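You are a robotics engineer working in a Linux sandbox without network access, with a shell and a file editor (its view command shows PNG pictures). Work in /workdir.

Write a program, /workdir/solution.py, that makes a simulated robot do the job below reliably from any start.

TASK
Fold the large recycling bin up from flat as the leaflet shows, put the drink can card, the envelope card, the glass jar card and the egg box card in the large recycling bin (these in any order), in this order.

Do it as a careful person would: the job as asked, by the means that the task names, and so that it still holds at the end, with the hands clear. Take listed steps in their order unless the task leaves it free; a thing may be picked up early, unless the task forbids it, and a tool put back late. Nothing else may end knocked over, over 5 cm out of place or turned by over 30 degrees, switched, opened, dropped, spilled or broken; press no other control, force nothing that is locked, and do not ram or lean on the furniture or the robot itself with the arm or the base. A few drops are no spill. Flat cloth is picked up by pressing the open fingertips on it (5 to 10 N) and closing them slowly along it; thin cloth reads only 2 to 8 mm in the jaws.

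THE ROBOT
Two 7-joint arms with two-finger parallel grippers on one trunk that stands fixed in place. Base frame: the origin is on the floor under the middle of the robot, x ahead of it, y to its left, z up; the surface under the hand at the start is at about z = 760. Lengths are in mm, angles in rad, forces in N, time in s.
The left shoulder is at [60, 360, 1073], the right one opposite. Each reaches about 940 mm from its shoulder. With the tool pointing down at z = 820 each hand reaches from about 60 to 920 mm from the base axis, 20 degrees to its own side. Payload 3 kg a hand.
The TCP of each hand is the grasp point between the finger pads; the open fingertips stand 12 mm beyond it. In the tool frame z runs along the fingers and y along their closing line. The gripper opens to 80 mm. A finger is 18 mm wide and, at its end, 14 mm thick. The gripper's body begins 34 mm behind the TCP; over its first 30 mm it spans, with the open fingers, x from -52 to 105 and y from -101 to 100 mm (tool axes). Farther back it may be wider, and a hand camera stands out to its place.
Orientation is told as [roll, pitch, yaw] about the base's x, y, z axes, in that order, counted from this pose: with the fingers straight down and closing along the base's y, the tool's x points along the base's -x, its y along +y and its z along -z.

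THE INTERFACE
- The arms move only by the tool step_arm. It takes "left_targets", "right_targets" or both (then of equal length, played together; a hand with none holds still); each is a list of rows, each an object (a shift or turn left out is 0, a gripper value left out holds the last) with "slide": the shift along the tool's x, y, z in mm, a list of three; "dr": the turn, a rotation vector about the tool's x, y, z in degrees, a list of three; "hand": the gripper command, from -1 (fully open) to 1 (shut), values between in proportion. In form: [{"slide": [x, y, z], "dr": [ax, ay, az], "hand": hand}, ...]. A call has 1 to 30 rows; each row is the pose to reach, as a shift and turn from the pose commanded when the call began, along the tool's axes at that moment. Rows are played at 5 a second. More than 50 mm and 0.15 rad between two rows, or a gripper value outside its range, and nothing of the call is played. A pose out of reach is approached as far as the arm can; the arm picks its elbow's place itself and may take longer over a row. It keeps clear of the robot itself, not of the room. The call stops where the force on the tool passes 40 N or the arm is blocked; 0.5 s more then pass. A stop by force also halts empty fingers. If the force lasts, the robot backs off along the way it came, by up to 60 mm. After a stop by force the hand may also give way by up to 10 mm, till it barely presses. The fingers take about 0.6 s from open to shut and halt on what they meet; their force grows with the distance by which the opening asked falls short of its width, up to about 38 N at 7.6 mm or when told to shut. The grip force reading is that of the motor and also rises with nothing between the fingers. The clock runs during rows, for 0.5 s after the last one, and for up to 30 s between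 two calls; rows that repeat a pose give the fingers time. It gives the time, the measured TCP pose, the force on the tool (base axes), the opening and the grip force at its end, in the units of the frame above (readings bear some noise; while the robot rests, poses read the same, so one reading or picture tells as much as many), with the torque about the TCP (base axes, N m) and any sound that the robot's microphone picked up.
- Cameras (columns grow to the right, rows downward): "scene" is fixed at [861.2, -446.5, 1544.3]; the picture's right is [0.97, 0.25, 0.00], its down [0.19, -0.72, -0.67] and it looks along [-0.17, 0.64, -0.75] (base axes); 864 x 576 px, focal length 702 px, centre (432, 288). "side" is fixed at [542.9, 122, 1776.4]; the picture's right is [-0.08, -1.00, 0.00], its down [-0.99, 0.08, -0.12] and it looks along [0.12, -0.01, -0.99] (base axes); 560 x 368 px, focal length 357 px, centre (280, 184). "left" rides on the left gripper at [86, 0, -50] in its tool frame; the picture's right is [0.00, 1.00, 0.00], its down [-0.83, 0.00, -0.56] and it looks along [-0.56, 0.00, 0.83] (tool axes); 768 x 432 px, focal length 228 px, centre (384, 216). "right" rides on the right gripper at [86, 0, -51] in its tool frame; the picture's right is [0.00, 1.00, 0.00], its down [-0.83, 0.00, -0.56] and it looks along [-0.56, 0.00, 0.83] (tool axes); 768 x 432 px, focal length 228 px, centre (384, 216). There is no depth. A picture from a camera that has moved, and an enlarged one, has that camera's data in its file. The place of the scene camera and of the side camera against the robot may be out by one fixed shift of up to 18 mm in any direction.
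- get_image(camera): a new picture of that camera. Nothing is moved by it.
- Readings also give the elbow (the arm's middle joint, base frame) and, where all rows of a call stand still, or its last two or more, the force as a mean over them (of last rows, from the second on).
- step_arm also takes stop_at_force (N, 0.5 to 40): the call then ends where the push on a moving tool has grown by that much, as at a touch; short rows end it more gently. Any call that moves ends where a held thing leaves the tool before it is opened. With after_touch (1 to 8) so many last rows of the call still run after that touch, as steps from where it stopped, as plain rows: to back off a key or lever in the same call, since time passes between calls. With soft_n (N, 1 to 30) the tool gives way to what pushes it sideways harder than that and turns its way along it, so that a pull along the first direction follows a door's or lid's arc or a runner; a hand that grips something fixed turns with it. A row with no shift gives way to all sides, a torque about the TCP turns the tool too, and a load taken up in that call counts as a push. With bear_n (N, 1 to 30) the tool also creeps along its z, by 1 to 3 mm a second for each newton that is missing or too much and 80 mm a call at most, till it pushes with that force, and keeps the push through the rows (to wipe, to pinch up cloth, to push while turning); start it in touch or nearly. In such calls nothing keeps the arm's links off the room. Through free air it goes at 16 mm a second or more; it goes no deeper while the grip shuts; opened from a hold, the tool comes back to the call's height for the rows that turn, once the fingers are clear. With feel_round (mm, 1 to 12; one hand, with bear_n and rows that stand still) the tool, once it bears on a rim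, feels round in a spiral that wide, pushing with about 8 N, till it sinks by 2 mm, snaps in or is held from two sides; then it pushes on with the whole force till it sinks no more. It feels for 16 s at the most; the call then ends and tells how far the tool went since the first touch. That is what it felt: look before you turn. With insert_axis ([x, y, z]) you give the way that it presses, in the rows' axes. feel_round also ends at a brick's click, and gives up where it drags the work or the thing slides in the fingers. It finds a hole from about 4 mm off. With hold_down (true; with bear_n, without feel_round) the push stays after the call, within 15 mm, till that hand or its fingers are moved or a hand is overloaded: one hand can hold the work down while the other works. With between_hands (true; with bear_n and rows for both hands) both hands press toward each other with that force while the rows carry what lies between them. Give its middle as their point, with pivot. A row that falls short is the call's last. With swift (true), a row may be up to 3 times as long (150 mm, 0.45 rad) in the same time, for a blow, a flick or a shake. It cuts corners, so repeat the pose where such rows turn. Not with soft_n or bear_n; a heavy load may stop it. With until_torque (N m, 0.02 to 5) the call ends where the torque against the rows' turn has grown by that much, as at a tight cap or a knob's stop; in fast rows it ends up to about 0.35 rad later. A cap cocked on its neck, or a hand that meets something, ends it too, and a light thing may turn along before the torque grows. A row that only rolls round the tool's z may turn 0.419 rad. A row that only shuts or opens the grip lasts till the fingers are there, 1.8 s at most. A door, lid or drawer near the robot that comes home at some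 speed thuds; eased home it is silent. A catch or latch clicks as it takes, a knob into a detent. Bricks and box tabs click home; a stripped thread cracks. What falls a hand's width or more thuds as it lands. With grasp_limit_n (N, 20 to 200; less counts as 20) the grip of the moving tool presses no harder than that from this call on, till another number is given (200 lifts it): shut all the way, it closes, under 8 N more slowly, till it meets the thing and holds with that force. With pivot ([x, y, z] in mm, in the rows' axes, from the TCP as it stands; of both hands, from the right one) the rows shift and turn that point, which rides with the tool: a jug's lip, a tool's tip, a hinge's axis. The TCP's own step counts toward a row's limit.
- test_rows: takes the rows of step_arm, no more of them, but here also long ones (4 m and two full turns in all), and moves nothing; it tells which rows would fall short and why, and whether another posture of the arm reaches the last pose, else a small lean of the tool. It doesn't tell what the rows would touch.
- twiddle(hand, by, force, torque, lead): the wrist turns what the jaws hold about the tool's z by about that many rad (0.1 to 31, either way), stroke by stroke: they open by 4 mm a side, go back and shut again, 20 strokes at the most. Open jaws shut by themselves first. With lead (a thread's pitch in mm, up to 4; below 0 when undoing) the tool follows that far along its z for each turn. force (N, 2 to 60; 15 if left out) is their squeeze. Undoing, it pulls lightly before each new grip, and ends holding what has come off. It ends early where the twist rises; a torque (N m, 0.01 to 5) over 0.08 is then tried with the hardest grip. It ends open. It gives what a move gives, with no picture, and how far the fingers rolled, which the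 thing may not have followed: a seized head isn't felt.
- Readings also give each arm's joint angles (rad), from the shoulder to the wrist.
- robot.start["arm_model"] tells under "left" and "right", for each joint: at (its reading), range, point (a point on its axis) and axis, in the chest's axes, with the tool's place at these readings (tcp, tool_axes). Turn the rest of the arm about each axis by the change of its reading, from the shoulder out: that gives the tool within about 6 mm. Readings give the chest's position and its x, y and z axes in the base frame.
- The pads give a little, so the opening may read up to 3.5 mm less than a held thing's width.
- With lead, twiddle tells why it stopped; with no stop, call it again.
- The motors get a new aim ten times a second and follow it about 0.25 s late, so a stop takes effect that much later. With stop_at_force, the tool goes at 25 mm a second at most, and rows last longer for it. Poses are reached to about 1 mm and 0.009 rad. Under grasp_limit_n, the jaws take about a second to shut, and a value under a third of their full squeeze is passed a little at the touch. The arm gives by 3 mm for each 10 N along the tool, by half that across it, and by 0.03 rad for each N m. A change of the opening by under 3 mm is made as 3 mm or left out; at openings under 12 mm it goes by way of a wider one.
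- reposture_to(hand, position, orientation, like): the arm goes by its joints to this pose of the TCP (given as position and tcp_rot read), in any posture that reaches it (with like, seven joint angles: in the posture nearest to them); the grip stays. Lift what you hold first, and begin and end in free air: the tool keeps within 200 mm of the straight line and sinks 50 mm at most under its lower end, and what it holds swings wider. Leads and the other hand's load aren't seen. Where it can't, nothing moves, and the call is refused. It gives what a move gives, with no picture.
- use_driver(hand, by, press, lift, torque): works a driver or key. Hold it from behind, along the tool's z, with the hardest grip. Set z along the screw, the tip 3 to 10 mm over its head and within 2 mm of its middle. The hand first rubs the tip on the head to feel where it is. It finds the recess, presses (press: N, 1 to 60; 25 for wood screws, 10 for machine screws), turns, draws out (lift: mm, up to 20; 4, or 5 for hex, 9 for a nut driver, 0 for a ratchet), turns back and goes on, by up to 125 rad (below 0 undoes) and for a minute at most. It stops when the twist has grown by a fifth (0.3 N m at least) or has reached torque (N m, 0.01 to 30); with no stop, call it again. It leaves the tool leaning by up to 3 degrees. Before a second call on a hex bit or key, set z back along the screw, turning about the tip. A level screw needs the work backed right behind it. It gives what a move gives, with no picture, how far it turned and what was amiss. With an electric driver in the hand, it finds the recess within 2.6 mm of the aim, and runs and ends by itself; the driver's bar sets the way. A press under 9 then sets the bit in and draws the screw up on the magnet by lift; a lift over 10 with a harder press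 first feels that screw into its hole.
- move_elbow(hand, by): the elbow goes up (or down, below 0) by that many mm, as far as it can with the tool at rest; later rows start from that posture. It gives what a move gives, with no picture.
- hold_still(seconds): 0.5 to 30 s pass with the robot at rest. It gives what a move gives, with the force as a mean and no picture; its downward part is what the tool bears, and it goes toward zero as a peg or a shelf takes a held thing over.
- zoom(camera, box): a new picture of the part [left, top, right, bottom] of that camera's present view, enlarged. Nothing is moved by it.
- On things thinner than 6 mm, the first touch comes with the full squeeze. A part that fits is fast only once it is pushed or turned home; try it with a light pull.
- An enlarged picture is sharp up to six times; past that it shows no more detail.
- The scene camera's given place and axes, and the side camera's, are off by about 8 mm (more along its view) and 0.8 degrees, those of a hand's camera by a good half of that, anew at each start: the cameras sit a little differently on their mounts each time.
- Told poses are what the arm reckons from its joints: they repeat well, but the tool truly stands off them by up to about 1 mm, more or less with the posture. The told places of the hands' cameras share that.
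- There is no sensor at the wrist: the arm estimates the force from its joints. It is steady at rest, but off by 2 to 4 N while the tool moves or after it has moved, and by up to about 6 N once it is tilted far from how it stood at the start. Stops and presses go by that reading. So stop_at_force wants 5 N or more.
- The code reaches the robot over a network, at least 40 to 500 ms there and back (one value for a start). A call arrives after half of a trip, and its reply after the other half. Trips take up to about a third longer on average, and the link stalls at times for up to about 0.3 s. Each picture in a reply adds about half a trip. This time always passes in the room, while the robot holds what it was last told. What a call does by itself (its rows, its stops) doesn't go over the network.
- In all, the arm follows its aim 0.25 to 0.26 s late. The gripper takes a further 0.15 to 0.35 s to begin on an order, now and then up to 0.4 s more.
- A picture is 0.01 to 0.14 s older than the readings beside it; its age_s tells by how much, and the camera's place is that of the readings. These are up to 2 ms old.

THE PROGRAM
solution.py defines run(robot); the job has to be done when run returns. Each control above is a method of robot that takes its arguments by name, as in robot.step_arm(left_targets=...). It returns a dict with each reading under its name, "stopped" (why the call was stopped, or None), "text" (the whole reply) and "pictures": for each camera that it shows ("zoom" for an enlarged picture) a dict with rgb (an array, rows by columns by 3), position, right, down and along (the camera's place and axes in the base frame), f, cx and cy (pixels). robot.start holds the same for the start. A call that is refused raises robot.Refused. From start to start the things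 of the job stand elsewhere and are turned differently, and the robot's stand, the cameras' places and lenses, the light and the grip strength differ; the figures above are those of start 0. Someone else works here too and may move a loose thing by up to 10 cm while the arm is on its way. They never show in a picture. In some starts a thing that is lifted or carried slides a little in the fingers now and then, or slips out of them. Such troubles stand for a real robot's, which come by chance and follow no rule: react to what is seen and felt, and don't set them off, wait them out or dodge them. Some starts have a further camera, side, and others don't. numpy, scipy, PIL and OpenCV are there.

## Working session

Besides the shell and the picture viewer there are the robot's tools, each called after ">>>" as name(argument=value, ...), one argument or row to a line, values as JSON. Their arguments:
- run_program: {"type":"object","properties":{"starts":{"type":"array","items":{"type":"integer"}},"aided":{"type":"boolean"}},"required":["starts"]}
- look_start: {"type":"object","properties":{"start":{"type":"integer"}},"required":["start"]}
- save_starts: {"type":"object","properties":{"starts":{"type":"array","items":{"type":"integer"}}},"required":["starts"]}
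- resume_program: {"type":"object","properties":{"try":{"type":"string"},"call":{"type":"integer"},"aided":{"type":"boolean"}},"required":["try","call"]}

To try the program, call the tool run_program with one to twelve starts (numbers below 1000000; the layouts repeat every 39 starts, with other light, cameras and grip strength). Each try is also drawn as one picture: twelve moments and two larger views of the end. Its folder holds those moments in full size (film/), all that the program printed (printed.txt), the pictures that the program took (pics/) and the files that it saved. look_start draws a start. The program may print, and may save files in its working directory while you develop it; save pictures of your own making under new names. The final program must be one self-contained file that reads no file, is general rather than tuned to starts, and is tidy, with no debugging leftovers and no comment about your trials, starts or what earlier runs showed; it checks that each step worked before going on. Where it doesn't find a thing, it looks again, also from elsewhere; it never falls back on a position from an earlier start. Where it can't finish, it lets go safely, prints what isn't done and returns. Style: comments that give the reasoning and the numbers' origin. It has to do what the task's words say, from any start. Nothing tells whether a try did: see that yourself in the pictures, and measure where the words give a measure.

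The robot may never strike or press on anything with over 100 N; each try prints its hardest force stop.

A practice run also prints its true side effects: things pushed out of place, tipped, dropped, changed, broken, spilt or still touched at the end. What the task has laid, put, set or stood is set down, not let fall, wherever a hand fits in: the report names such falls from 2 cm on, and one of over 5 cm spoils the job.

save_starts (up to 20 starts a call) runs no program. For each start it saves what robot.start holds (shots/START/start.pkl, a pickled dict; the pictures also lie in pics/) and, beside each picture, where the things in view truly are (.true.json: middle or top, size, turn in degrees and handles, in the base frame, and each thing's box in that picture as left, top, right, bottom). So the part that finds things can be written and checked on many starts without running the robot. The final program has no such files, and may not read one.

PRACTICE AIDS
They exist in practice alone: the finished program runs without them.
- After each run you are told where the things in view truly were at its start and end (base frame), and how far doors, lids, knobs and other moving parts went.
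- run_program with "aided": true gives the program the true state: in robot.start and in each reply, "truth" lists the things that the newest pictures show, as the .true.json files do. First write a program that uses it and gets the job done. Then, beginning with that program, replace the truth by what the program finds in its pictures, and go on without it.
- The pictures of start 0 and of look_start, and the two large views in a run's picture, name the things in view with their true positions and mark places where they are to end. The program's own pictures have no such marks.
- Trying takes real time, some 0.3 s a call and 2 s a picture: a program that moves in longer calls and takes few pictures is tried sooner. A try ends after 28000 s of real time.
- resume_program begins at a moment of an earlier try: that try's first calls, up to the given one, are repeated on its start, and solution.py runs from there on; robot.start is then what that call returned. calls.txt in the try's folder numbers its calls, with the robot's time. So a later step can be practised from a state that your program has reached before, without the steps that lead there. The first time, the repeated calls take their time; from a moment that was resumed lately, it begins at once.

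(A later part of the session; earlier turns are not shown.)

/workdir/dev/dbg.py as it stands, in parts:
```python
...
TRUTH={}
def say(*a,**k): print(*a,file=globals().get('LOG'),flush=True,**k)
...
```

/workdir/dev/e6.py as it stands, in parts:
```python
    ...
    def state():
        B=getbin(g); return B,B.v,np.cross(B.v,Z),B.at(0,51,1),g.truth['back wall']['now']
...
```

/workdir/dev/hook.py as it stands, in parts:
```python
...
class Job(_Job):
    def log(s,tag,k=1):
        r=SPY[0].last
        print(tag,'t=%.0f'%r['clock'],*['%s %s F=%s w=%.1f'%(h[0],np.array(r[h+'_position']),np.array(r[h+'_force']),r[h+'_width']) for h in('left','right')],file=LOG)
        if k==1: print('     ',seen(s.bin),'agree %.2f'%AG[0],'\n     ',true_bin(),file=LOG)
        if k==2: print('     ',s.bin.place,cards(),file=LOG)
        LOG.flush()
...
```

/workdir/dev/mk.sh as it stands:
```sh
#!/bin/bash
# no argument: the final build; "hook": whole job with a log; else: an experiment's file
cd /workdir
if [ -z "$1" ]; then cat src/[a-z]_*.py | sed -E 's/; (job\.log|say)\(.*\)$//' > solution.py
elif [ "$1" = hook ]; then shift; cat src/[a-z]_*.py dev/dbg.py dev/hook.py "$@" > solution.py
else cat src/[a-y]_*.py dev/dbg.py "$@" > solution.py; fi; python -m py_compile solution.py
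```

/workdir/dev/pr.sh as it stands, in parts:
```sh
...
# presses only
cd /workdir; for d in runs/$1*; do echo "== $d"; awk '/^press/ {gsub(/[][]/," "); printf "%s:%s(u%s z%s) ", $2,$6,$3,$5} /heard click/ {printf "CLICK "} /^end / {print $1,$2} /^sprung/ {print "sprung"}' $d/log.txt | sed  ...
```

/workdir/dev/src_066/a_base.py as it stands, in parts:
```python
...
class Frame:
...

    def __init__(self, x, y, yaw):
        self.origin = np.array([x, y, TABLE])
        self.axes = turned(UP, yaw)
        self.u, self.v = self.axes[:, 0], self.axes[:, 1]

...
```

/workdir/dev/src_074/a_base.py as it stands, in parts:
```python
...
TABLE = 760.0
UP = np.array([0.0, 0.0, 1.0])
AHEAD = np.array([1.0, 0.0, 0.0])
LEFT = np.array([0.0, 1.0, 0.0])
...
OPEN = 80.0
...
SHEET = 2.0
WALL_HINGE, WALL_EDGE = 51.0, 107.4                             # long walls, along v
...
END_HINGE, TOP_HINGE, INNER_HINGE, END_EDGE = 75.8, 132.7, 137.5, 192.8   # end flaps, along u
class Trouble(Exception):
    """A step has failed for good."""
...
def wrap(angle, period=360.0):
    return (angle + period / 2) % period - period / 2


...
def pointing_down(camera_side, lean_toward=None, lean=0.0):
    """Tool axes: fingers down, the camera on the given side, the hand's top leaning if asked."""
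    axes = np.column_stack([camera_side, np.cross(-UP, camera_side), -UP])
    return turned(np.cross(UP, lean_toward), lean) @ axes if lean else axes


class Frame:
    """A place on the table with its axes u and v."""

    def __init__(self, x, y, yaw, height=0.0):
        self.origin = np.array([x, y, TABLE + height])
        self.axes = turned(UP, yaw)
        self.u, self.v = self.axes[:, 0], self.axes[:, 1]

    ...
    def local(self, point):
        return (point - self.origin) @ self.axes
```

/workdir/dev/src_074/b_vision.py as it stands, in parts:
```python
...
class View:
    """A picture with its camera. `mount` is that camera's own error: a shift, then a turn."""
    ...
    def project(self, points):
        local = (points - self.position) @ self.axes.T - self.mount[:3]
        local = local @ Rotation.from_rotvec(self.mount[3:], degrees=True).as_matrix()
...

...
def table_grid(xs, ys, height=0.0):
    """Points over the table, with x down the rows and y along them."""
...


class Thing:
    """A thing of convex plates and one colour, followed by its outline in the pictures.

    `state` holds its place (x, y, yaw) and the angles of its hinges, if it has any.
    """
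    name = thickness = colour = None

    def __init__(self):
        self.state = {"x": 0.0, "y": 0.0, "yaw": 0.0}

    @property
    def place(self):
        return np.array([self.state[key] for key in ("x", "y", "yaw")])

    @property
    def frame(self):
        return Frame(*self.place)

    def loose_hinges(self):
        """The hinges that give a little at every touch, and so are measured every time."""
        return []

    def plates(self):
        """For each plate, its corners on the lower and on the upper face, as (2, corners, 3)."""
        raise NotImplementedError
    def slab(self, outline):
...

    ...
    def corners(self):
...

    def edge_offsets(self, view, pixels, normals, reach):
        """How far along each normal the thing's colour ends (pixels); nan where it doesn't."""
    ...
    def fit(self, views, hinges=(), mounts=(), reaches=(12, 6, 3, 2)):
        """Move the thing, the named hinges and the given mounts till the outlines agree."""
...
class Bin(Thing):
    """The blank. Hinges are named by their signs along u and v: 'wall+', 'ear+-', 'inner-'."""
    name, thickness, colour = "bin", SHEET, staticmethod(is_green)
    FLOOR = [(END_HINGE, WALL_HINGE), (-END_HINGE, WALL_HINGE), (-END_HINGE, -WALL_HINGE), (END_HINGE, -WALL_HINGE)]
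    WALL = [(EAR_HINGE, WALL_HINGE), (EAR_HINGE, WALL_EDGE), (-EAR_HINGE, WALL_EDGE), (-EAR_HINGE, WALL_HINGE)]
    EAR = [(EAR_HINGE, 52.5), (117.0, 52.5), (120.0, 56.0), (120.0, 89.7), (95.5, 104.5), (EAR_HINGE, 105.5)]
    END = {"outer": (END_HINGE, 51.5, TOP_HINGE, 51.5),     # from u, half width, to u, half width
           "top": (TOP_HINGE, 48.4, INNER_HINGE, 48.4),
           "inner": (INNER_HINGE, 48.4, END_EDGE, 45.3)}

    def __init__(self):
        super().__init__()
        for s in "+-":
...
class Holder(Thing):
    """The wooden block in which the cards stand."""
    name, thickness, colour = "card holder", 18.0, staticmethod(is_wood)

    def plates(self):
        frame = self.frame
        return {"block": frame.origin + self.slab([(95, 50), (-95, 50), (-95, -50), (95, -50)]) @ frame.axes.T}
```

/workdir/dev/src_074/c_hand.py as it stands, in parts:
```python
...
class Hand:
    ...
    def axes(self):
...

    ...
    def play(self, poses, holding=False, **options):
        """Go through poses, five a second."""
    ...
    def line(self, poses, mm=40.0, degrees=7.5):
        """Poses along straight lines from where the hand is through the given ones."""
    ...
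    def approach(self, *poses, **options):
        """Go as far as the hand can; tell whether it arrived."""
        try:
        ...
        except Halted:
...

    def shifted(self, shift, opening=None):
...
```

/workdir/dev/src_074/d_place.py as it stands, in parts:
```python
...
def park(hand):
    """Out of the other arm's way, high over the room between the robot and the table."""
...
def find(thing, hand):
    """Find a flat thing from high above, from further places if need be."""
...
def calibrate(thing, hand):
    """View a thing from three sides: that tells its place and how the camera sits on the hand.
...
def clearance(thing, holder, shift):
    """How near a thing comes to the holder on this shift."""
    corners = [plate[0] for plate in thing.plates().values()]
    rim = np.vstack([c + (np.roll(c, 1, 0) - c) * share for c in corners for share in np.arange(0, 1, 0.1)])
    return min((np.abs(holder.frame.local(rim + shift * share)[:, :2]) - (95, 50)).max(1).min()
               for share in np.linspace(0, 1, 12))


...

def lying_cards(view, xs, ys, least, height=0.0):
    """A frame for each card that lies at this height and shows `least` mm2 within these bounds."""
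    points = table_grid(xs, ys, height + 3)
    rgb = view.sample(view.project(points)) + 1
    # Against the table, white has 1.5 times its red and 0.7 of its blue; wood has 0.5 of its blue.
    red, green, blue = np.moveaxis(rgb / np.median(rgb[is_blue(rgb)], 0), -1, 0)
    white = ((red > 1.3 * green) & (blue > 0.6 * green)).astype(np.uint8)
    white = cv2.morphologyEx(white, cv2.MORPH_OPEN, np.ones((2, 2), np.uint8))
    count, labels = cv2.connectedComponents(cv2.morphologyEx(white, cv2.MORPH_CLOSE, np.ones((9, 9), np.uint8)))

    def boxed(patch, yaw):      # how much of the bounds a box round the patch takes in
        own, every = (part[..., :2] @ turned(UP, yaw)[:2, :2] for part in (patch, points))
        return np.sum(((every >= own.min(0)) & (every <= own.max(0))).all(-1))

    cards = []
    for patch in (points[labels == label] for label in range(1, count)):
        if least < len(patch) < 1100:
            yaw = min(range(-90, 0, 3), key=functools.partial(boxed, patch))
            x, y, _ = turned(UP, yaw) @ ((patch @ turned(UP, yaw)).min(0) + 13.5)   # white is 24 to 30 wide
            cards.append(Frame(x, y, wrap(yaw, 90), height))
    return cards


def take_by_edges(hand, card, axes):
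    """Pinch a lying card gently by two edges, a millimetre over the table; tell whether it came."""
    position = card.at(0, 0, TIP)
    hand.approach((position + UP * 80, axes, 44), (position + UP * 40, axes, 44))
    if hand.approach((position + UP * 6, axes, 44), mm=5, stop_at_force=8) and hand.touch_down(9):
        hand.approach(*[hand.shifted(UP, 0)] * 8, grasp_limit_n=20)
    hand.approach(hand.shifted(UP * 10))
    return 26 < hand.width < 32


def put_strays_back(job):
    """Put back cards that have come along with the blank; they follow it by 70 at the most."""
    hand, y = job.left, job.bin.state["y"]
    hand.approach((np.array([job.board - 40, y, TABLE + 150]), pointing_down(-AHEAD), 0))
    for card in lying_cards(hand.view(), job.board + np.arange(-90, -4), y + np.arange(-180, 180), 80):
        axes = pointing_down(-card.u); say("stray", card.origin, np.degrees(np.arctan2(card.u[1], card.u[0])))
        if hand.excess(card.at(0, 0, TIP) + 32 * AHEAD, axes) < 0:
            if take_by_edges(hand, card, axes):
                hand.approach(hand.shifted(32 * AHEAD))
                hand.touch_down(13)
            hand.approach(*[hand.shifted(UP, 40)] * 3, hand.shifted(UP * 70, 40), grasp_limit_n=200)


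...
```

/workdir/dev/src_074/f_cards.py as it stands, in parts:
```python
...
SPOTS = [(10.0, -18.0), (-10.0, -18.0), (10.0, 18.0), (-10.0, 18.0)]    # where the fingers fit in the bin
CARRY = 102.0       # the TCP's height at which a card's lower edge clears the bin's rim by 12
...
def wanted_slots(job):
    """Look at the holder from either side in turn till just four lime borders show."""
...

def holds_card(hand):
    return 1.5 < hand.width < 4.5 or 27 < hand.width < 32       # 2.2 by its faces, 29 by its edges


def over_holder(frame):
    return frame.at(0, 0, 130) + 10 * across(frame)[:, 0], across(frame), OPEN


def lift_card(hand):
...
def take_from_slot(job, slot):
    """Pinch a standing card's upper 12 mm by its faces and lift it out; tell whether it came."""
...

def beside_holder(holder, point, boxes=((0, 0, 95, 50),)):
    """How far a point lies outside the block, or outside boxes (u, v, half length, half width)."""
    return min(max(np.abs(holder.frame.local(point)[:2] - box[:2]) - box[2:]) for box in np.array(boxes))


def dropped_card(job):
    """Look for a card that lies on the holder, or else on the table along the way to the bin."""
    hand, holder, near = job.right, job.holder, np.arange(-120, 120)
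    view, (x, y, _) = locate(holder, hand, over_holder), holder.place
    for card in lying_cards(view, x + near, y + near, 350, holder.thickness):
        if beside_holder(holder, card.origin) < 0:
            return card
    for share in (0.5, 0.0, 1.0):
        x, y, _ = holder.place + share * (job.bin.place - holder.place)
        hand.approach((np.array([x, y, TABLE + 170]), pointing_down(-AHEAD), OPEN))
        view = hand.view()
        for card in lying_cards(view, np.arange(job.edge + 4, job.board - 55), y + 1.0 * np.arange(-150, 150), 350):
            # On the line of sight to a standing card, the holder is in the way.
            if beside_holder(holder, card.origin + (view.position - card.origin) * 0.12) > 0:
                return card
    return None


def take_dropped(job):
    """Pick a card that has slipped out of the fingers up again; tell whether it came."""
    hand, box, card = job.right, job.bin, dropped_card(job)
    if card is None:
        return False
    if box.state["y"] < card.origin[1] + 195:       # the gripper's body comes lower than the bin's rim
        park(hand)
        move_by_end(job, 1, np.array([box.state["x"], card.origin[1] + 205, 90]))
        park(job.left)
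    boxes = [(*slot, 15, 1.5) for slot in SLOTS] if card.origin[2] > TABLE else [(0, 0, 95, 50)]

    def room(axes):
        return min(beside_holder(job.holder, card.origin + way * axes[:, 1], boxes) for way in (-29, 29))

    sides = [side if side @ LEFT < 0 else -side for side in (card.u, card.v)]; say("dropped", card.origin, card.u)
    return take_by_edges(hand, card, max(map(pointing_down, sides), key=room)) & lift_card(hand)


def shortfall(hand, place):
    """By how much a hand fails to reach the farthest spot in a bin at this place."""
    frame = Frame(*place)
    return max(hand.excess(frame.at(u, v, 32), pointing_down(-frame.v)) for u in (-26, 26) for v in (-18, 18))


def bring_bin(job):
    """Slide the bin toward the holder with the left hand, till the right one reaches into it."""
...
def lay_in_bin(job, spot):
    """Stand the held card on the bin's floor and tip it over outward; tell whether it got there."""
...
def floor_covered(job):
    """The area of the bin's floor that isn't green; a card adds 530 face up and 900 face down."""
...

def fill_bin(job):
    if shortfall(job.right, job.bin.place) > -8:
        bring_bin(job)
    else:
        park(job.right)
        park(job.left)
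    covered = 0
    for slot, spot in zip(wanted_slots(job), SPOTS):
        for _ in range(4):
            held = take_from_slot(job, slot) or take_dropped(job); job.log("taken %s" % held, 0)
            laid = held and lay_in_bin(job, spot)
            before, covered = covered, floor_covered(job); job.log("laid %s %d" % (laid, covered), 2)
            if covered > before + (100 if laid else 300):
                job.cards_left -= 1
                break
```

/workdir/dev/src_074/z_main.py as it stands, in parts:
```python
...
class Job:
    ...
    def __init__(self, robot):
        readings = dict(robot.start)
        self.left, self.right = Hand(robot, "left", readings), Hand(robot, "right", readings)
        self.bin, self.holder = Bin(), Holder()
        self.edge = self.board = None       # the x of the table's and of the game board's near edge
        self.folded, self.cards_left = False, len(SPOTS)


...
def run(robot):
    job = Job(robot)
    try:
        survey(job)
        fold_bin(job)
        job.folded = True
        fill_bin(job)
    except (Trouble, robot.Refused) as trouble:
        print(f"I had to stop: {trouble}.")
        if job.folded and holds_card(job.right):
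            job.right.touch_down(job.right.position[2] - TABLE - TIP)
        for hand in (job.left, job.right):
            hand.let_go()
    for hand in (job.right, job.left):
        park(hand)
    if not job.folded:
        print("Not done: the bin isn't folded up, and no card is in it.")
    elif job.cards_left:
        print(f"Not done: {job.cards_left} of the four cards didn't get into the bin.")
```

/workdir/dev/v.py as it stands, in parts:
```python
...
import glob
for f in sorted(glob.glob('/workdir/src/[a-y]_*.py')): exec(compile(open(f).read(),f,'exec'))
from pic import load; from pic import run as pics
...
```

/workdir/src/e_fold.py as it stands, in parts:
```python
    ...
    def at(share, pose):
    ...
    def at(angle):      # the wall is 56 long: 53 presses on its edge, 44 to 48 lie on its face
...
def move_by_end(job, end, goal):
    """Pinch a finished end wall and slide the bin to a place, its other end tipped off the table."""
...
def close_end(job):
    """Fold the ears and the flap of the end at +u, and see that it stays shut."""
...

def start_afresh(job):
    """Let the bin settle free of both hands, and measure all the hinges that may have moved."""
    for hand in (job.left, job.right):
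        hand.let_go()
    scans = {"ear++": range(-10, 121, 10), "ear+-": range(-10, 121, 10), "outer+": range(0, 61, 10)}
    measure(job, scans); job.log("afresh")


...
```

```bash
cd /workdir && python - <<'E'
def sub(p,a,b):
    s=open(p).read(); assert s.count(a)==1,(p,a,s.count(a)); open(p,'w').write(s.replace(a,b))
sub('src/b_vision.py',"""    def loose_hinges(self):
        return [name for name, angle in self.state.items()
""","""    def loose_hinges(self):
        if min(self.state["outer+"], self.state["outer-"]) > 80:        # finished, it is rigid
            return []
        return [name for name, angle in self.state.items()
""")
sub('src/e_fold.py',"""            start_afresh(job)
            close_end(job)""","""            start_afresh(job)
            close_end(job)
    job.bin.state.update({"wall+": 90.0, "wall-": 90.0})

""")
sub('src/a_base.py',"""    def __init__(self, x, y, yaw, height=0.0):
        self.origin = np.array([x, y, TABLE + height])""","""    def __init__(self, x, y, yaw):
        self.origin = np.array([x, y, TABLE])""")
sub('src/d_place.py',"""def lying_cards(view, xs, ys, least, height=0.0):
    \"\"\"A frame for each card that lies at this height and shows `least` mm2 within these bounds.\"\"\"
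    points = table_grid(xs, ys, height + 3)""","""def loose_cards(view, xs, ys, least):
    \"\"\"A frame for each card on the bare table that shows `least` mm2 within these bounds.\"\"\"
    points = table_grid(xs, ys, 3)""")
sub('src/d_place.py',"Frame(x, y, wrap(yaw, 90), height)","Frame(x, y, wrap(yaw, 90))")
sub('src/d_place.py',"for card in lying_cards(","for card in loose_cards(")
sub('src/d_place.py',"""    hand.approach(hand.shifted(UP * 10))
    return 26 < hand.width < 32
""","""    hand.approach(hand.shifted(UP * 10))
    return hand.holds
""")
sub('src/c_hand.py',"""    @property
    def load(self):""","""    @property
    def holds(self):
        \"\"\"Whether the fingers squeeze a card; by its faces it reads 2.2, by its edges 29.\"\"\"
        return self.width > 1.5 and self.readings[self.name + "_gripper_force"] > 8

    @property
    def load(self):""")
s=open('src/f_cards.py').read()
a=s.index('def holds_card'); b=s.index('def over_holder'); s=s[:a]+s[b:]
a=s.index('def beside_holder'); b=s.index('def shortfall')
s=s[:a]+'''def dropped_card(job):
    """Look along the way from the holder to the bin for a card that has fallen on the table."""
    hand, box, holder = job.right, job.bin, job.holder
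    for share in (0.5, 0.0, 1.0):
        x, y, _ = holder.place + share * (box.place - holder.place)
        hand.approach((np.array([x, y, TABLE + 170]), pointing_down(-AHEAD), OPEN))
        view = hand.view()
        for card in loose_cards(view, np.arange(job.edge + 4, job.board - 55), y + np.arange(-150, 150), 250):
            # The cards in the holder and in the bin show as well; the line of sight tells them apart.
            sight = card.origin + np.linspace(0, 0.25, 6)[:, None] * (view.position - card.origin)
            if min(holder.distance(sight), box.distance(sight)) > 8:
                return card
    return None


def take_dropped(job):
    """Pick a card that has slipped out of the fingers up again; tell whether it came."""
    hand, box, card = job.right, job.bin, dropped_card(job)
    if card is None:
        return False
    if box.state["y"] < card.origin[1] + 195:       # the gripper's body comes lower than the bin's rim
        park(hand)
        move_by_end(job, 1, np.array([box.state["x"], card.origin[1] + 205, 90]))
        park(job.left)

    def room(axes):
        return job.holder.distance(card.origin + np.outer((-36, 36), axes[:, 1]))

    sides = [side if side @ LEFT < 0 else -side for side in (card.u, card.v)]; say("dropped", card.origin, card.u)
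    take_by_edges(hand, card, max(map(pointing_down, sides), key=room))
    return lift_card(hand)


'''+s[b:]
s=s.replace('holds_card(hand)','hand.holds')
a=s.index('def fill_bin')
s=s[:a]+'''def put_card(job, slot, spot):
    """Move a card from its slot to the bin; tell whether the bin's floor then shows one more."""
    hand, before = job.right, job.covered
    for _ in range(4):
        held = hand.holds or take_from_slot(job, slot) or take_dropped(job); job.log("taken %s" % held, 0)
        laid = held and lay_in_bin(job, spot)
        if not hand.holds:
            job.covered = floor_covered(job); job.log("laid %s %d" % (laid, job.covered), 2)
            if job.covered > before + (100 if laid else 250):
                return True
    if hand.holds:
        raise Trouble("I can't reach down into the bin")
    return False


def fill_bin(job):
    if shortfall(job.right, job.bin.place) > -8:
        bring_bin(job)
    else:
        park(job.right)
        park(job.left)
    job.covered = floor_covered(job); job.log("empty %d" % job.covered, 2)
    for slot, spot in zip(wanted_slots(job), SPOTS):
        job.cards_left -= put_card(job, slot, spot)


'''
open('src/f_cards.py','w').write(s)
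sub('src/z_main.py',"holds_card(job.right)","job.right.holds")
sub('src/z_main.py',"""        self.folded, self.cards_left = False, len(SPOTS)""","""        self.covered = 0                    # how much of the bin's floor the cards hide
        self.folded, self.cards_left = False, len(SPOTS)""")
sub('src/b_vision.py',"""    name = thickness = colour = None
""","""    name = thickness = colour = half_size = None
""")
sub('src/b_vision.py',"""    def loose_hinges(self):
        \"\"\"The hinges""","""    def distance(self, points):
        \"\"\"How near to its footprint the nearest of these points is; below zero inside it.\"\"\"
        return (np.abs(self.frame.local(points)[:, :2]) - self.half_size).max(1).min()

    def loose_hinges(self):
        \"\"\"The hinges""")
sub('src/b_vision.py',"""    name, thickness, colour = "bin", SHEET, staticmethod(is_green)
""","""    name, thickness, colour = "bin", SHEET, staticmethod(is_green)
    half_size = (END_HINGE + 1, WALL_HINGE + 1)
""")
sub('src/b_vision.py',"""    name, thickness, colour = "card holder", 18.0, staticmethod(is_wood)

    def plates(self):
        frame = self.frame
        return {"block": frame.origin + self.slab([(95, 50), (-95, 50), (-95, -50), (95, -50)]) @ frame.axes.T}
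""","""    name, thickness, colour = "card holder", 18.0, staticmethod(is_wood)
    half_size = (95.0, 50.0)

    def plates(self):
        frame, outline = self.frame, np.array([(1, 1), (-1, 1), (-1, -1), (1, -1)]) * self.half_size
        return {"block": frame.origin + self.slab(outline) @ frame.axes.T}
""")
sub('src/d_place.py',"""    return min((np.abs(holder.frame.local(rim + shift * share)[:, :2]) - (95, 50)).max(1).min()
               for share in np.linspace(0, 1, 12))""","""    return min(holder.distance(rim + shift * share) for share in np.linspace(0, 1, 12))""")
E
sed -i "s/F=%s w=%.1f'%(h\[0\],np.array(r\[h+'_position'\]),np.array(r\[h+'_force'\]),r\[h+'_width'\])/F=%s w=%.1f g=%.0f'%(h[0],np.array(r[h+'_position']),np.array(r[h+'_force']),r[h+'_width'],r[h+'_gripper_force'])/" dev/hook.py
sed -i "s/if k==2: print('     ',s.bin.place,cards(),file=LOG)/if k==2: print('     ',s.bin.place,'%.2f'%AG[0],TRUTH.get('large recycling bin',{}).get('centre'),cards(),file=LOG)/" dev/hook.py
grep -n "holds_card\|lying_cards\|beside_holder" src/*.py; dev/mk.sh hook && echo ok
cat > dev/e45.py <<'E'
# the cards' phase alone, from a folded bin
LOG=open('log.txt','w'); AG=[0]
exec(open('/dev/null').read()) if 0 else None
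E
grep -n "cards\b" runs/075_start7836/log.txt | head -2; grep -n "beyond\|brought" runs/075_start78*/log.txt | cut -c1-60; for s in 7811 7832 7836; do grep -A2 "^end True" runs/075_start$s/log.txt | tail -3 | cut -c1-200; done
```

```text
ok
runs/075_start7811/log.txt:40:beyond 0.00
runs/075_start7811/log.txt:66:beyond 0.00
runs/075_start7811/log.txt:67:brought t=311 l [444.4 395.9 9
runs/075_start7832/log.txt:40:beyond 0.00
runs/075_start7832/log.txt:66:beyond 0.00
runs/075_start7832/log.txt:67:brought t=311 l [593.6 283.4 9
runs/075_start7836/log.txt:46:beyond 0.00
runs/075_start7836/log.txt:71:beyond 0.00
runs/075_start7836/log.txt:72:brought t=327 l [494.2 348.2 9
end True t=286 l [517.5 449.  784.7] F=[-4.5  1.  17.1] w=6.5 r [466.8 323.8 804.9] F=[ 3.   0.5 -0.3] w=1.6
      x=517.0 y=375.6 yaw=90.5 wall-=90.8 ear--=90.0 ear+-=90.0 outer-=90.0 top-=94.0 inner-=85.0 wall+=93.0 ear-+=90.0 ear++=90.0 outer+=15.2 agree 0.90 
      true [517.0, 375.0, 761.0] -89.0 0 fw=90 lbe=90 lfe=90 liw=89 low=90 lwt=92 rfe=89 riw=88 row=90 rwt=91
end True t=285 l [605.4 286.1 784.2] F=[-5.3  1.4 19.2] w=7.1 r [556.  163.3 804.7] F=[2.1 0.7 0.9] w=1.6
      x=605.3 y=213.0 yaw=90.8 wall-=91.3 ear--=90.0 ear+-=90.0 outer-=90.0 top-=94.0 inner-=85.0 wall+=92.5 ear-+=90.0 ear++=90.0 outer+=16.0 agree 0.92 
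      true [607.0, 213.0, 761.0] 90.0 0 bw=90 lbe=89 liw=87 low=90 lwt=92 rbe=90 rfe=90 riw=88 row=90 rwt=92
end True t=300 l [568.5 311.  784.6] F=[-3.9 -1.6 17.5] w=7.0 r [515.9 187.2 805.3] F=[0.1 1.6 1.7] w=1.6
      x=567.3 y=237.5 yaw=89.8 wall-=92.9 ear--=90.0 ear+-=90.0 outer-=90.0 top-=94.0 inner-=85.0 wall+=92.3 ear-+=90.0 ear++=90.0 outer+=16.6 agree 0.93 
      true [568.0, 237.0, 761.0] 90.0 0 bw=90 lbe=89 liw=88 low=90 lwt=91 rbe=90 rfe=90 riw=88 row=90 rwt=92
```

```bash
cd /workdir && python - <<'E'
def sub(p,a,b):
    s=open(p).read(); assert s.count(a)==1,(p,a,s.count(a)); open(p,'w').write(s.replace(a,b))
sub('src/f_cards.py',"""    job.covered = floor_covered(job); job.log("empty %d" % job.covered, 2)
    for slot, spot in zip(wanted_slots(job), SPOTS):""","""    slots = wanted_slots(job)
    job.covered = floor_covered(job); job.log("empty %d" % job.covered, 2)
    for slot, spot in zip(slots, SPOTS):""")
E
cat > dev/sab2.py <<'E'
# open the fingers on the way, once per card
_lay=lay_in_bin; _done=set()
def lay_in_bin(job,spot):
    k=SPOTS.index(spot); h=job.right
    if k not in _done and k<3:
        _done.add(k)
        share=(0.55,0.55,1.0)[k]
        goal=h.position+share*(job.bin.frame.at(0,0,CARRY)-h.position)
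        if k==0:
            path=h.line([(goal,h.axes,None)],mm=25); path=path[:-4]+[(p,a,20) for p,a,_ in path[-4:]]
            try: h.play(path,holding=True)
            except Halted: pass
        else: h.approach((goal,h.axes,None)); h.approach(*[h.shifted(0,20)]*3)
        h.approach(*[h.shifted(0,0)]*3)
        say('SAB drop',k,h.position)
    return _lay(job,spot)
E
cat > dev/e45.py <<'E'
# the cards' phase alone, from a folded bin
def fold_bin(job): pass
def survey(job):
    job.left.approach(job.left.shifted(0)); find(job.holder,job.right); job.left.view()
    b=TRUTH['large recycling bin']['centre']; job.edge={448:379,595:530,495:430}[min((448,595,495),key=lambda x:abs(x-b[0]))]; job.board=job.edge+320
    job.bin.state.update(x=b[0],y=b[1],yaw=90)
    for s in '+-': job.bin.state.update({'wall'+s:90.,'ear+'+s:90.,'ear-'+s:90.,'outer'+s:90.,'top'+s:94.,'inner'+s:85.})
    calibrate(job.bin,job.left); job.log('survey')
E
cat > dev/lc.sh <<'E'
#!/bin/bash
cd /workdir; for d in runs/$1*; do echo == $d; awk '/redness/{f=1} f' $d/log.txt | sed -E 's/ l \[[^]]*\] F=\[[^]]*\] w=[0-9.]+ g=[0-9-]+//; s/ F=\[[^]]*\]//; s/(tea b|sweet|glue )\[[^]]*\] ?//g; s/\[[0-9-]+, [0-9-]+, 786, 90\]/-/g' | awk '/^      /{sub(/^ +/,""); printf " %s",$0; next} {printf "\n%s",$0} END{print ""}' | cut -c1-230; done
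E
chmod +x dev/lc.sh; dev/mk.sh hook dev/sab2.py dev/e45.py; for s in 7811 7832 7836; do t=$(grep "^brought" runs/075_start$s/log.txt | sed -E 's/brought t=([0-9]+).*/\1/'); awk -v t=$t '$2>t-1 && $2<t+0.6' runs/075_start$s/calls.txt | tail -1; done
```

```text
167 311.5 s get_image
162 310.7 s get_image
165 327.0 s get_image
```

>>> resume_program(
  try="075_start7811",
  call=167,
  aided=true,
)

```text
start 7811: the program ran to its end; ended at 495 s after 112 calls; force stops 7, the hardest at 59 N; side effects: none; picture: runs/077_start7811/film.png
truly, at the start (base frame, mm): large recycling bin middle [520.0, 258.0, 761.0], turned 78.0 degrees; drink can card middle [619.0, -52.0, 786.0], turned 88.0 degrees; large recycling bin top [516.0, 259.0, 762.0], turned 78.0 degrees; envelope card middle [622.0, 40.0, 786.0], turned 88.0 degrees; glass jar card middle [564.0, -27.0, 786.0], turned 88.0 degrees; egg box card middle [567.0, 65.0, 786.0], turned 88.0 degrees; tea bag card middle [621.0, -6.0, 786.0], turned 88.0 degrees; glue tube card middle [566.0, 19.0, 786.0], turned 88.0 degrees; large recycling bin right front ear middle [616.0, 335.0, 761.0], turned to -0.0 degrees (shut 90.0, open 0.0); large recycling bin right outer wall middle [542.0, 360.0, 761.0], turned to 0.0 degrees (shut 90.0, open 0.0); large recycling bin right wall top middle [548.0, 390.0, 761.0], turned to -0.0 degrees (shut 90.0, open 0.0); large recycling bin right inner wall middle [555.0, 420.0, 761.0], turned to -0.0 degrees (shut 90.0, open 0.0); card holder middle [594.0, 18.0, 769.0], turned 88.0 degrees; large recycling bin front wall middle [598.0, 241.0, 761.0], turned to -0.0 degrees (shut 90.0, open 0.0); large recycling bin right back ear middle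 [464.0, 368.0, 761.0], turned to -0.0 degrees (shut 90.0, open 0.0); large recycling bin back wall middle [442.0, 275.0, 761.0], turned to -0.0 degrees (shut 90.0, open 0.0)
truly, at the end (base frame, mm): large recycling bin middle [440.0, 397.0, 761.0], turned -91.0 degrees; drink can card middle [555.0, 78.0, 793.0], turned 88.0 degrees; large recycling bin top [444.0, 397.0, 762.0], turned -91.0 degrees; envelope card middle [622.0, 40.0, 786.0], turned 88.0 degrees; glass jar card middle [564.0, -27.0, 786.0], turned 88.0 degrees; egg box card middle [567.0, 65.0, 786.0], turned 88.0 degrees; large recycling bin left wall top middle [442.0, 470.0, 818.0], turned to 91.3 degrees (shut 90.0, open 0.0); large recycling bin left front ear middle [413.0, 471.0, 788.0], turned to 89.4 degrees (shut 90.0, open 0.0); large recycling bin left outer wall middle [442.0, 473.0, 790.0], turned to 89.5 degrees (shut 90.0, open 0.0); large recycling bin left inner wall middle [442.0, 468.0, 790.0], turned to 87.9 degrees (shut 90.0, open 0.0); large recycling bin left back ear middle [471.0, 470.0, 788.0], turned to 89.4 degrees (shut 90.0, open 0.0); large recycling bin front wall middle [389.0, 398.0, 790.0], turned to 90.2 degrees (shut 90.0, open 0.0); large recycling bin right wall top middle [439.0, 323.0, 818.0], turned to 91.2 degrees (shut 90.0, open 0.0); large recycling bin back wall middle [491.0, 396.0, 790.0], turned to 90.0 degrees (shut 90.0, open 0.0); large recycling bin right front ear middle [410.0, 324.0, 788.0], turned to 89.4 degrees (shut 90.0, open 0.0); large recycling bin right inner wall middle [439.0, 326.0, 790.0], turned to 88.1 degrees (shut 90.0, open 0.0)
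truly, parts that move: large recycling bin right front ear turns from 90 (shut) to 0 (open) degrees: -0 at the start, -29.7 to 172.1 on the way, 89.4 at the end; large recycling bin right outer wall turns from 90 (shut) to 0 (open) degrees: 0 at the start, 0 to 90.4 on the way, 89.5 at the end; large recycling bin right wall top turns from 90 (shut) to 0 (open) degrees: -0 at the start, -0 to 103.4 on the way, 91.2 at the end; large recycling bin right inner wall turns from 90 (shut) to 0 (open) degrees: -0 at the start, -0 to 95.8 on the way, 88.1 at the end; large recycling bin front wall turns from 90 (shut) to 0 (open) degrees: -0 at the start, -0 to 154.2 on the way, 90.2 at the end; large recycling bin right back ear turns from 90 (shut) to 0 (open) degrees: -0 at the start, -30 to 172.1 on the way, 89.4 at the end; large recycling bin back wall turns from 90 (shut) to 0 (open) degrees: -0 at the start, -0 to 154.3 on the way, 90 at the end; large recycling bin left front ear turns from 90 (shut) to 0 (open) degrees: -0 at the start, -29.7 to 172.1 on the way, 89.4 at the end
I had to stop: I can't move the bin by its end wall.
Not done: 4 of the four cards didn't get into the bin.
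```

>>> resume_program(
  try="075_start7836",
  call=165,
  aided=true,
)

```text
start 7836: the program ran to its end; ended at 613 s after 164 calls; force stops 1, the hardest at 40 N; side effects: none; picture: runs/078_start7836/film.png
truly, at the start (base frame, mm): large recycling bin middle [594.0, 258.0, 761.0], turned -92.0 degrees; drink can card middle [570.0, -227.0, 786.0], turned 99.0 degrees; large recycling bin top [598.0, 258.0, 762.0], turned -92.0 degrees; envelope card middle [556.0, -136.0, 786.0], turned 99.0 degrees; glass jar card middle [511.0, -212.0, 786.0], turned 99.0 degrees; egg box card middle [497.0, -122.0, 786.0], turned 99.0 degrees; glue tube card middle [504.0, -167.0, 786.0], turned 99.0 degrees; large recycling bin right front ear middle [513.0, 165.0, 761.0], turned to -0.0 degrees (shut 90.0, open 0.0); large recycling bin front wall middle [514.0, 261.0, 761.0], turned to -0.0 degrees (shut 90.0, open 0.0); tea bag card middle [563.0, -181.0, 786.0], turned 99.0 degrees; card holder middle [532.0, -163.0, 769.0], turned 99.0 degrees; large recycling bin right outer wall middle [590.0, 154.0, 761.0], turned to 0.0 degrees (shut 90.0, open 0.0); large recycling bin right wall top middle [589.0, 123.0, 761.0], turned to -0.0 degrees (shut 90.0, open 0.0); sweet wrapper card middle [549.0, -90.0, 786.0], turned 99.0 degrees; large recycling bin left front ear middle [519.0, 356.0, 761.0], turned to -0.0 degrees (shut 90.0, open 0.0); large recycling bin right inner wall middle [588.0, 93.0, 761.0], turned to -0.0 degrees (shut 90.0, open 0.0)
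truly, at the end (base frame, mm): large recycling bin middle [493.0, 254.0, 761.0], turned 91.0 degrees; drink can card middle [512.0, 281.0, 763.0], turned -179.0 degrees; large recycling bin top [489.0, 254.0, 762.0], turned 91.0 degrees; envelope card middle [508.0, 229.0, 763.0], turned -179.0 degrees; glass jar card middle [486.0, 289.0, 777.0], turned -156.0 degrees; egg box card middle [474.0, 226.0, 763.0], turned -179.0 degrees; large recycling bin right wall top middle [492.0, 328.0, 818.0], turned to 91.9 degrees (shut 90.0, open 0.0); large recycling bin right back ear middle [464.0, 327.0, 788.0], turned to 89.4 degrees (shut 90.0, open 0.0); large recycling bin right outer wall middle [492.0, 330.0, 790.0], turned to 89.5 degrees (shut 90.0, open 0.0); large recycling bin right inner wall middle [492.0, 325.0, 790.0], turned to 87.3 degrees (shut 90.0, open 0.0); large recycling bin back wall middle [442.0, 253.0, 790.0], turned to 90.0 degrees (shut 90.0, open 0.0); large recycling bin front wall middle [544.0, 254.0, 790.0], turned to 89.5 degrees (shut 90.0, open 0.0); large recycling bin left wall top middle [494.0, 180.0, 818.0], turned to 90.7 degrees (shut 90.0, open 0.0); large recycling bin left back ear middle [465.0, 180.0, 788.0], turned to 89.4 degrees (shut 90.0, open 0.0); large recycling bin left inner wall middle [494.0, 183.0, 790.0], turned to 88.5 degrees (shut 90.0, open 0.0); large recycling bin left outer wall middle [494.0, 178.0, 790.0], turned to 89.5 degrees (shut 90.0, open 0.0)
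truly, parts that move: large recycling bin right front ear turns from 90 (shut) to 0 (open) degrees: -0 at the start, -13.5 to 172.1 on the way, 89.4 at the end; large recycling bin front wall turns from 90 (shut) to 0 (open) degrees: -0 at the start, -0 to 91.3 on the way, 89.5 at the end; large recycling bin right outer wall turns from 90 (shut) to 0 (open) degrees: 0 at the start, -0.1 to 90.4 on the way, 89.5 at the end; large recycling bin right wall top turns from 90 (shut) to 0 (open) degrees: -0 at the start, -1 to 103.6 on the way, 91.9 at the end; large recycling bin left front ear turns from 90 (shut) to 0 (open) degrees: -0 at the start, -13.5 to 172.1 on the way, 89.4 at the end; large recycling bin right inner wall turns from 90 (shut) to 0 (open) degrees: -0 at the start, -0 to 97.9 on the way, 87.3 at the end; large recycling bin right back ear turns from 90 (shut) to 0 (open) degrees: 1.3 at the start, -28.2 to 172.1 on the way, 89.4 at the end; large recycling bin left outer wall turns from 90 (shut) to 0 (open) degrees: 0 at the start, 0 to 90.4 on the way, 89.5 at the end
```

```bash
cd /workdir && dev/lc.sh 077; dev/lc.sh 078
```

```text
== runs/077_start7811

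redness [101.1 100.6 100.1 100.5 100.  100.1  98.9]
redness [ 61.2 102.   61.6  90.4  63.1 102.2  64.5]
empty 168 t=357 r [398.8 289.8 883.5] w=80.0 g=0 [447.7 285.4  90.3] 0.64 [447.0, 286.0, 761.0] drink- envel- glass- egg b-
taken True t=367 r [620.  -53.5 862.2] w=2.5 g=30
SAB drop 0 [524.9 133.5 862.5]
laid False 258 t=376 r [403.3 286.7 881.2] w=0.0 g=22 [445.6 286.1  90.4] 0.56 [447.0, 286.0, 761.0] drink[555, 78, 793, 90] envel- glass- egg b-
dropped [558.5 363.6 760. ] [1. 0. 0.]
taken False t=432 r [510.5 292.5 861.4] w=44.0 g=0
  [t=435 right hand out of reach, approached as far as the arm can: row 9 (row 9: the arm would meet the other arm; short by 15.0 mm and 0.122 rad)]
  [t=437 right hand out of reach, approached as far as the arm can: row 2 (row 2: the arm would meet the other arm; short by 16.0 mm and 0.052 rad)]
  [t=444 left hand out of reach, approached as far as the arm can: row 5 (row 5: the arm would meet the other arm; short by 9.0 mm and 0.0 rad)]
  [t=463 left hand out of reach, approached as far as the arm can: row 9 (row 9: the arm would meet the other arm; short by 10.0 mm and 0.0 rad)]
  [STOP t=466 stopped in row 3 (right hand): the force on the tool passed its limit at 59 N (t]
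  [STOP t=466 stopped in row 1 (left hand): the arm was blocked (arm near the other arm); the ]
  [STOP t=467 stopped in row 1 (left hand): the arm was blocked (arm near the other arm); the ]
  [STOP t=468 stopped in row 2 (left hand): the force on the tool passed its limit at 40 N (th]
  [STOP t=470 stopped in row 2 (right hand): the force on the tool passed its limit at 40 N (t]
  [STOP t=472 stopped in row 3 (left hand): the force on the tool passed its limit at 47 N (th]
  [STOP t=475 stopped in row 3 (right hand): the force on the tool passed its limit at 40 N (t]
  [STOP t=476 stopped in row 2 (left hand): the force on the tool passed its limit at 40 N (th]
  [STOP t=477 stopped in row 3 (left hand): the arm was blocked (arm near the other arm); the ]
  [t=477 left hand out of reach, approached as far as the arm can: row 2 (row 2: the arm would meet the other arm; short by 4.0 mm and 0.0 rad)]
  [STOP t=480 stopped in row 3 (left hand): the arm was blocked (hand on the other arm); the c]
  [STOP t=482 stopped in row 2 (right hand): the force on the tool passed its limit at 40 N (t]
  [STOP t=483 stopped in row 2 (left hand): the arm was blocked (forearm on the other arm); th]
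  [STOP t=486 stopped in row 3 (left hand): the arm was blocked (forearm on the other arm); th]
== runs/078_start7836

redness [200.  102.5 101.7 101.2 102.  101.   99.9]
redness [ 61.2 101.8  62.1  89.9  66.3 107.7  66.9]
empty 71 t=375 r [448.7 235.6 922.6] w=79.4 g=0 [492.7 238.4  90.7] 0.77 [494.0, 238.0, 761.0] drink- envel- glass- egg b-
taken True t=386 r [ 569.8 -228.6  861.5] w=2.2 g=38
SAB drop 0 [527.3  28.7 862.1]
laid False 81 t=396 r [449.3 236.8 881. ] w=0.0 g=29 [493.  238.1  90.7] 0.79 [494.0, 238.0, 761.0] drink[536, -25, 775, 90] envel- glass- egg b-
dropped [547.4 -22.5 760. ] [1.  0.2 0. ]
taken True t=426 r [547.8 -22.4 861.8] w=2.6 g=19
laid True 1193 t=439 r [448.9 238.6 882. ] w=25.6 g=0 [492.6 238.1  90.7] 0.58 [494.0, 238.0, 761.0] drink[514, 265, 763, 180] envel- glass- egg b-
taken True t=450 r [ 556.9 -137.3  861.5] w=2.2 g=39
SAB drop 1 [520.3  69.8 863.1]
laid False 1381 t=461 r [449.6 237.  881.5] w=0.0 g=28 [492.5 239.1  90.7] 0.75 [494.0, 238.0, 761.0] drink[514, 265, 763, 180] envel[537, 74, 761, 180] glass- egg b-
dropped [532.9  75.5 760. ] [1.  0.2 0. ]
taken True t=513 r [533.5  74.6 862.1] w=29.1 g=19
brought t=537 r [ 373.5 -520.1 1040.7] w=29.1 g=19 x=493.0 y=252.9 yaw=90.5 wall+=90.0 ear++=90.0 ear-+=90.0 outer+=90.0 top+=94.0 inner+=85.0 wall-=90.0 ear+-=90.0 ear--=90.0 outer-=90.0 top-=94.0 inner-=85.0 agree 0.81  true [49
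laid True 2298 t=557 r [447.2 252.8 882.3] w=36.2 g=0 [492.4 255.2  91. ] 0.65 [493.0, 254.0, 761.0] drink[512, 281, 763, 180] envel[508, 229, 763, 180] glass- egg b-
taken True t=569 r [ 511.6 -215.5  862. ] w=2.2 g=38
SAB drop 2 [490.7 255.1 862.1]
laid False 2675 t=581 r [447.8 252.9 882.3] w=0.0 g=28 [492.1 254.9  91. ] 0.63 [493.0, 254.0, 761.0] drink[512, 281, 763, 180] envel[508, 229, 763, 180] glass[486, 289, 777, 90] egg b-
taken True t=591 r [ 497.2 -123.7  861.2] w=2.2 g=38
laid True 3410 t=605 r [447.7 253.8 882. ] w=26.2 g=0 [491.9 255.   91.1] 0.69 [493.0, 254.0, 761.0] drink[512, 281, 763, 180] envel[508, 229, 763, 180] glass[486, 289, 777, 90] egg b[474, 226, 763, 0]
```

```bash
cd /workdir && ls runs/077_start7811/pics | grep png | tr '\n' ' '; echo; ls runs/078_start7836/pics | grep png | tr '\n' ' '; cat dev/lib.py | head -60
```

```text
203_left.png 206_right.png 207_left.png 209_left.png 211_left.png 214_left.png 218_right.png 220_right.png 223_right.png 225_right.png 226_zoom.png 228_right.png 229_zoom.png 231_right.png 233_right.png 243_right.png 246_right.png 248_right.png 257_right.png 259_right.png 261_right.png 271_left.png 280_right.png 292_left.png 302_left.png 310_left.png 317_left.png 
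201_left.png 204_right.png 205_left.png 207_left.png 210_left.png 212_left.png 216_right.png 218_right.png 221_right.png 223_right.png 224_zoom.png 226_right.png 227_zoom.png 229_right.png 232_right.png 234_right.png 243_right.png 247_right.png 249_right.png 257_right.png 267_right.png 275_right.png 277_right.png 287_right.png 290_right.png 293_right.png 301_right.png 311_left.png 322_right.png 331_left.png 335_right.png 342_right.png 344_right.png 355_right.png 358_right.png 360_right.png 367_right.png 374_right.png import numpy as np, math, json
from scipy.spatial.transform import Rotation as Rot
np.set_printoptions(precision=1,suppress=True,linewidth=200)
R0=np.diag([-1.,1,-1])
Z=np.array([0,0,1.])
def rv(axis,deg): 
    a=np.array(axis,float); return Rot.from_rotvec(a/np.linalg.norm(a)*math.radians(deg)).as_matrix()
def down(yaw): return rv(Z,yaw)@R0
class Rig:
    def __init__(s,robot):
        s.robot=robot; s.r=robot.start; s.truth={}; s.pics={}
        s.note(robot.start)
    def note(s,r):
        if 'left_position' in r: s.r=r
        s.pics.update(r.get('pictures') or {})
        for k in r:
            if k.split('_')[0].split()[0] not in ('left','right','chest','clock','stopped','text','truth','pictures','arm','taken') and 'times' not in k: print('  KEY',k,r[k])
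        for l in r['text'].split('\n'):
            if 'click' in l or 'sound' in l or 'thud' in l or 'heard' in l: print('  SOUND',l[:200])
        for t in r.get('truth') or []:
            s.truth[t['name'].replace('large recycling bin ','')+('_goal' if 'top' in t else '')]=t
        return r
    def pose(s,h):
        return np.array(s.r[h+'_position'],float), Rot.from_euler('xyz',s.r[h+'_tcp_rot']).as_matrix()@R0
    def force(s,h): return np.array(s.r[h+'_force'])
    def rows(s,h,poses):
        p0,Q=s.pose(h); out=[]
        for w in poses:
            p,R=w[0],w[1]
            d={'slide':[float(x) for x in Q.T@(p-p0)],'dr':[float(x) for x in np.degrees(Rot.from_matrix(Q.T@R).as_rotvec())]}
            if len(w)>2 and w[2] is not None: d['hand']=float(np.clip(1-w[2]/40,-1,1))
            out.append(d)
        return out
    def play(s,left=None,right=None,**kw):
        n=max(len(left or []),len(right or [])); i=0
        while i<n:
            a={}
            for h,w in (('left',left),('right',right)):
                if w:
                    w=list(w)+[w[-1]]*(n-len(w))
                    a[h+'_targets']=s.rows(h,w[i:i+30])
            r=s.note(s.robot.step_arm(**a,**kw))
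            if r['stopped']:
                if 'as much as was asked' not in r['stopped']: print('STOPPED',r['stopped'][:90])
                if 'held thing left' in r['stopped']:
                    i+=int(r['stopped'].split()[3])-1; continue
                break
            i+=30
        return r
    def split(s,h,R):
        ax=np.cross(-Z,R[:,2]); n=np.linalg.norm(ax); t=ax/n*math.atan2(n,-R[2,2]) if n>1e-9 else ax*0
        x=-(Rot.from_rotvec(-t).as_matrix()@R)[:,0]; mid=-1.1 if h=='left' else 1.1
        return np.append(t,(math.atan2(x[1],x[0])-mid+math.pi)%(2*math.pi)-math.pi+mid)
    def line(s,h,ways,mm=40,rad=0.14,start=None):
        p,R=start or s.pose(h); out=[]
        for w in ways:
            q=np.array(w[0],float); Q=R if w[1] is None else w[1]; g=w[2] if len(w)>2 else None
            a,b=s.split(h,R),s.split(h,Q)
            n=max(1,math.ceil(max(np.linalg.norm(q-p)/mm,np.linalg.norm(b-a)/rad)))
            for k in range(1,n+1):
```

```bash
cd /workdir && cat > dev/ov.py <<'E'
import sys,json,glob,numpy as np,cv2
from PIL import Image
exec(''.join(open(f).read() for f in sorted(glob.glob('/workdir/src/[a-y]_*.py'))))
def load(p):
    j=json.load(open(p+'.json')); j['rgb']=np.array(Image.open(p+'.png').convert('RGB')); return j
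def finished(x,y,yaw,w=90.):
    b=Bin(); b.state.update(x=x,y=y,yaw=yaw)
    for s in '+-': b.state.update({'wall'+s:w,'ear+'+s:90.,'ear-'+s:90.,'outer'+s:90.,'top'+s:94.,'inner'+s:85.})
    return b
def overlay(b,v,pic):
    im=cv2.resize(pic['rgb'],None,fx=2,fy=2)
    w,n,names=b.outline(v); px=v.project(w@b.corners()); o=b.edge_offsets(v,px,n,3)
    for p,k in zip(px,o): cv2.circle(im,(int(p[0]*2+1),int(p[1]*2+1)),2,(255,255,0) if abs(k)<1.6 else (255,0,0),-1)
    return im
E
python - <<'E'
exec(open('/workdir/dev/ov.py').read())
p=load('/workdir/runs/077_start7811/pics/248_right'); v=View(p,np.zeros(6)); b=finished(447,286,90); print(b.fit([v]),b.place)
a=overlay(b,v,p)[:, 300:1240]
q=cv2.resize(load('/workdir/runs/077_start7811/pics/261_right')['rgb'],None,fx=1.0,fy=1.0)
im=np.zeros((864,940+768,3),np.uint8); im[:,:940]=a; im[:432,940:]=q; im[432:,940:]=load('/workdir/runs/077_start7811/pics/246_right')['rgb']
Image.fromarray(im).save('/workdir/dev/t.png')
E
```

```text
0.664 [441.04054605 285.89151311  90.67402872]
```

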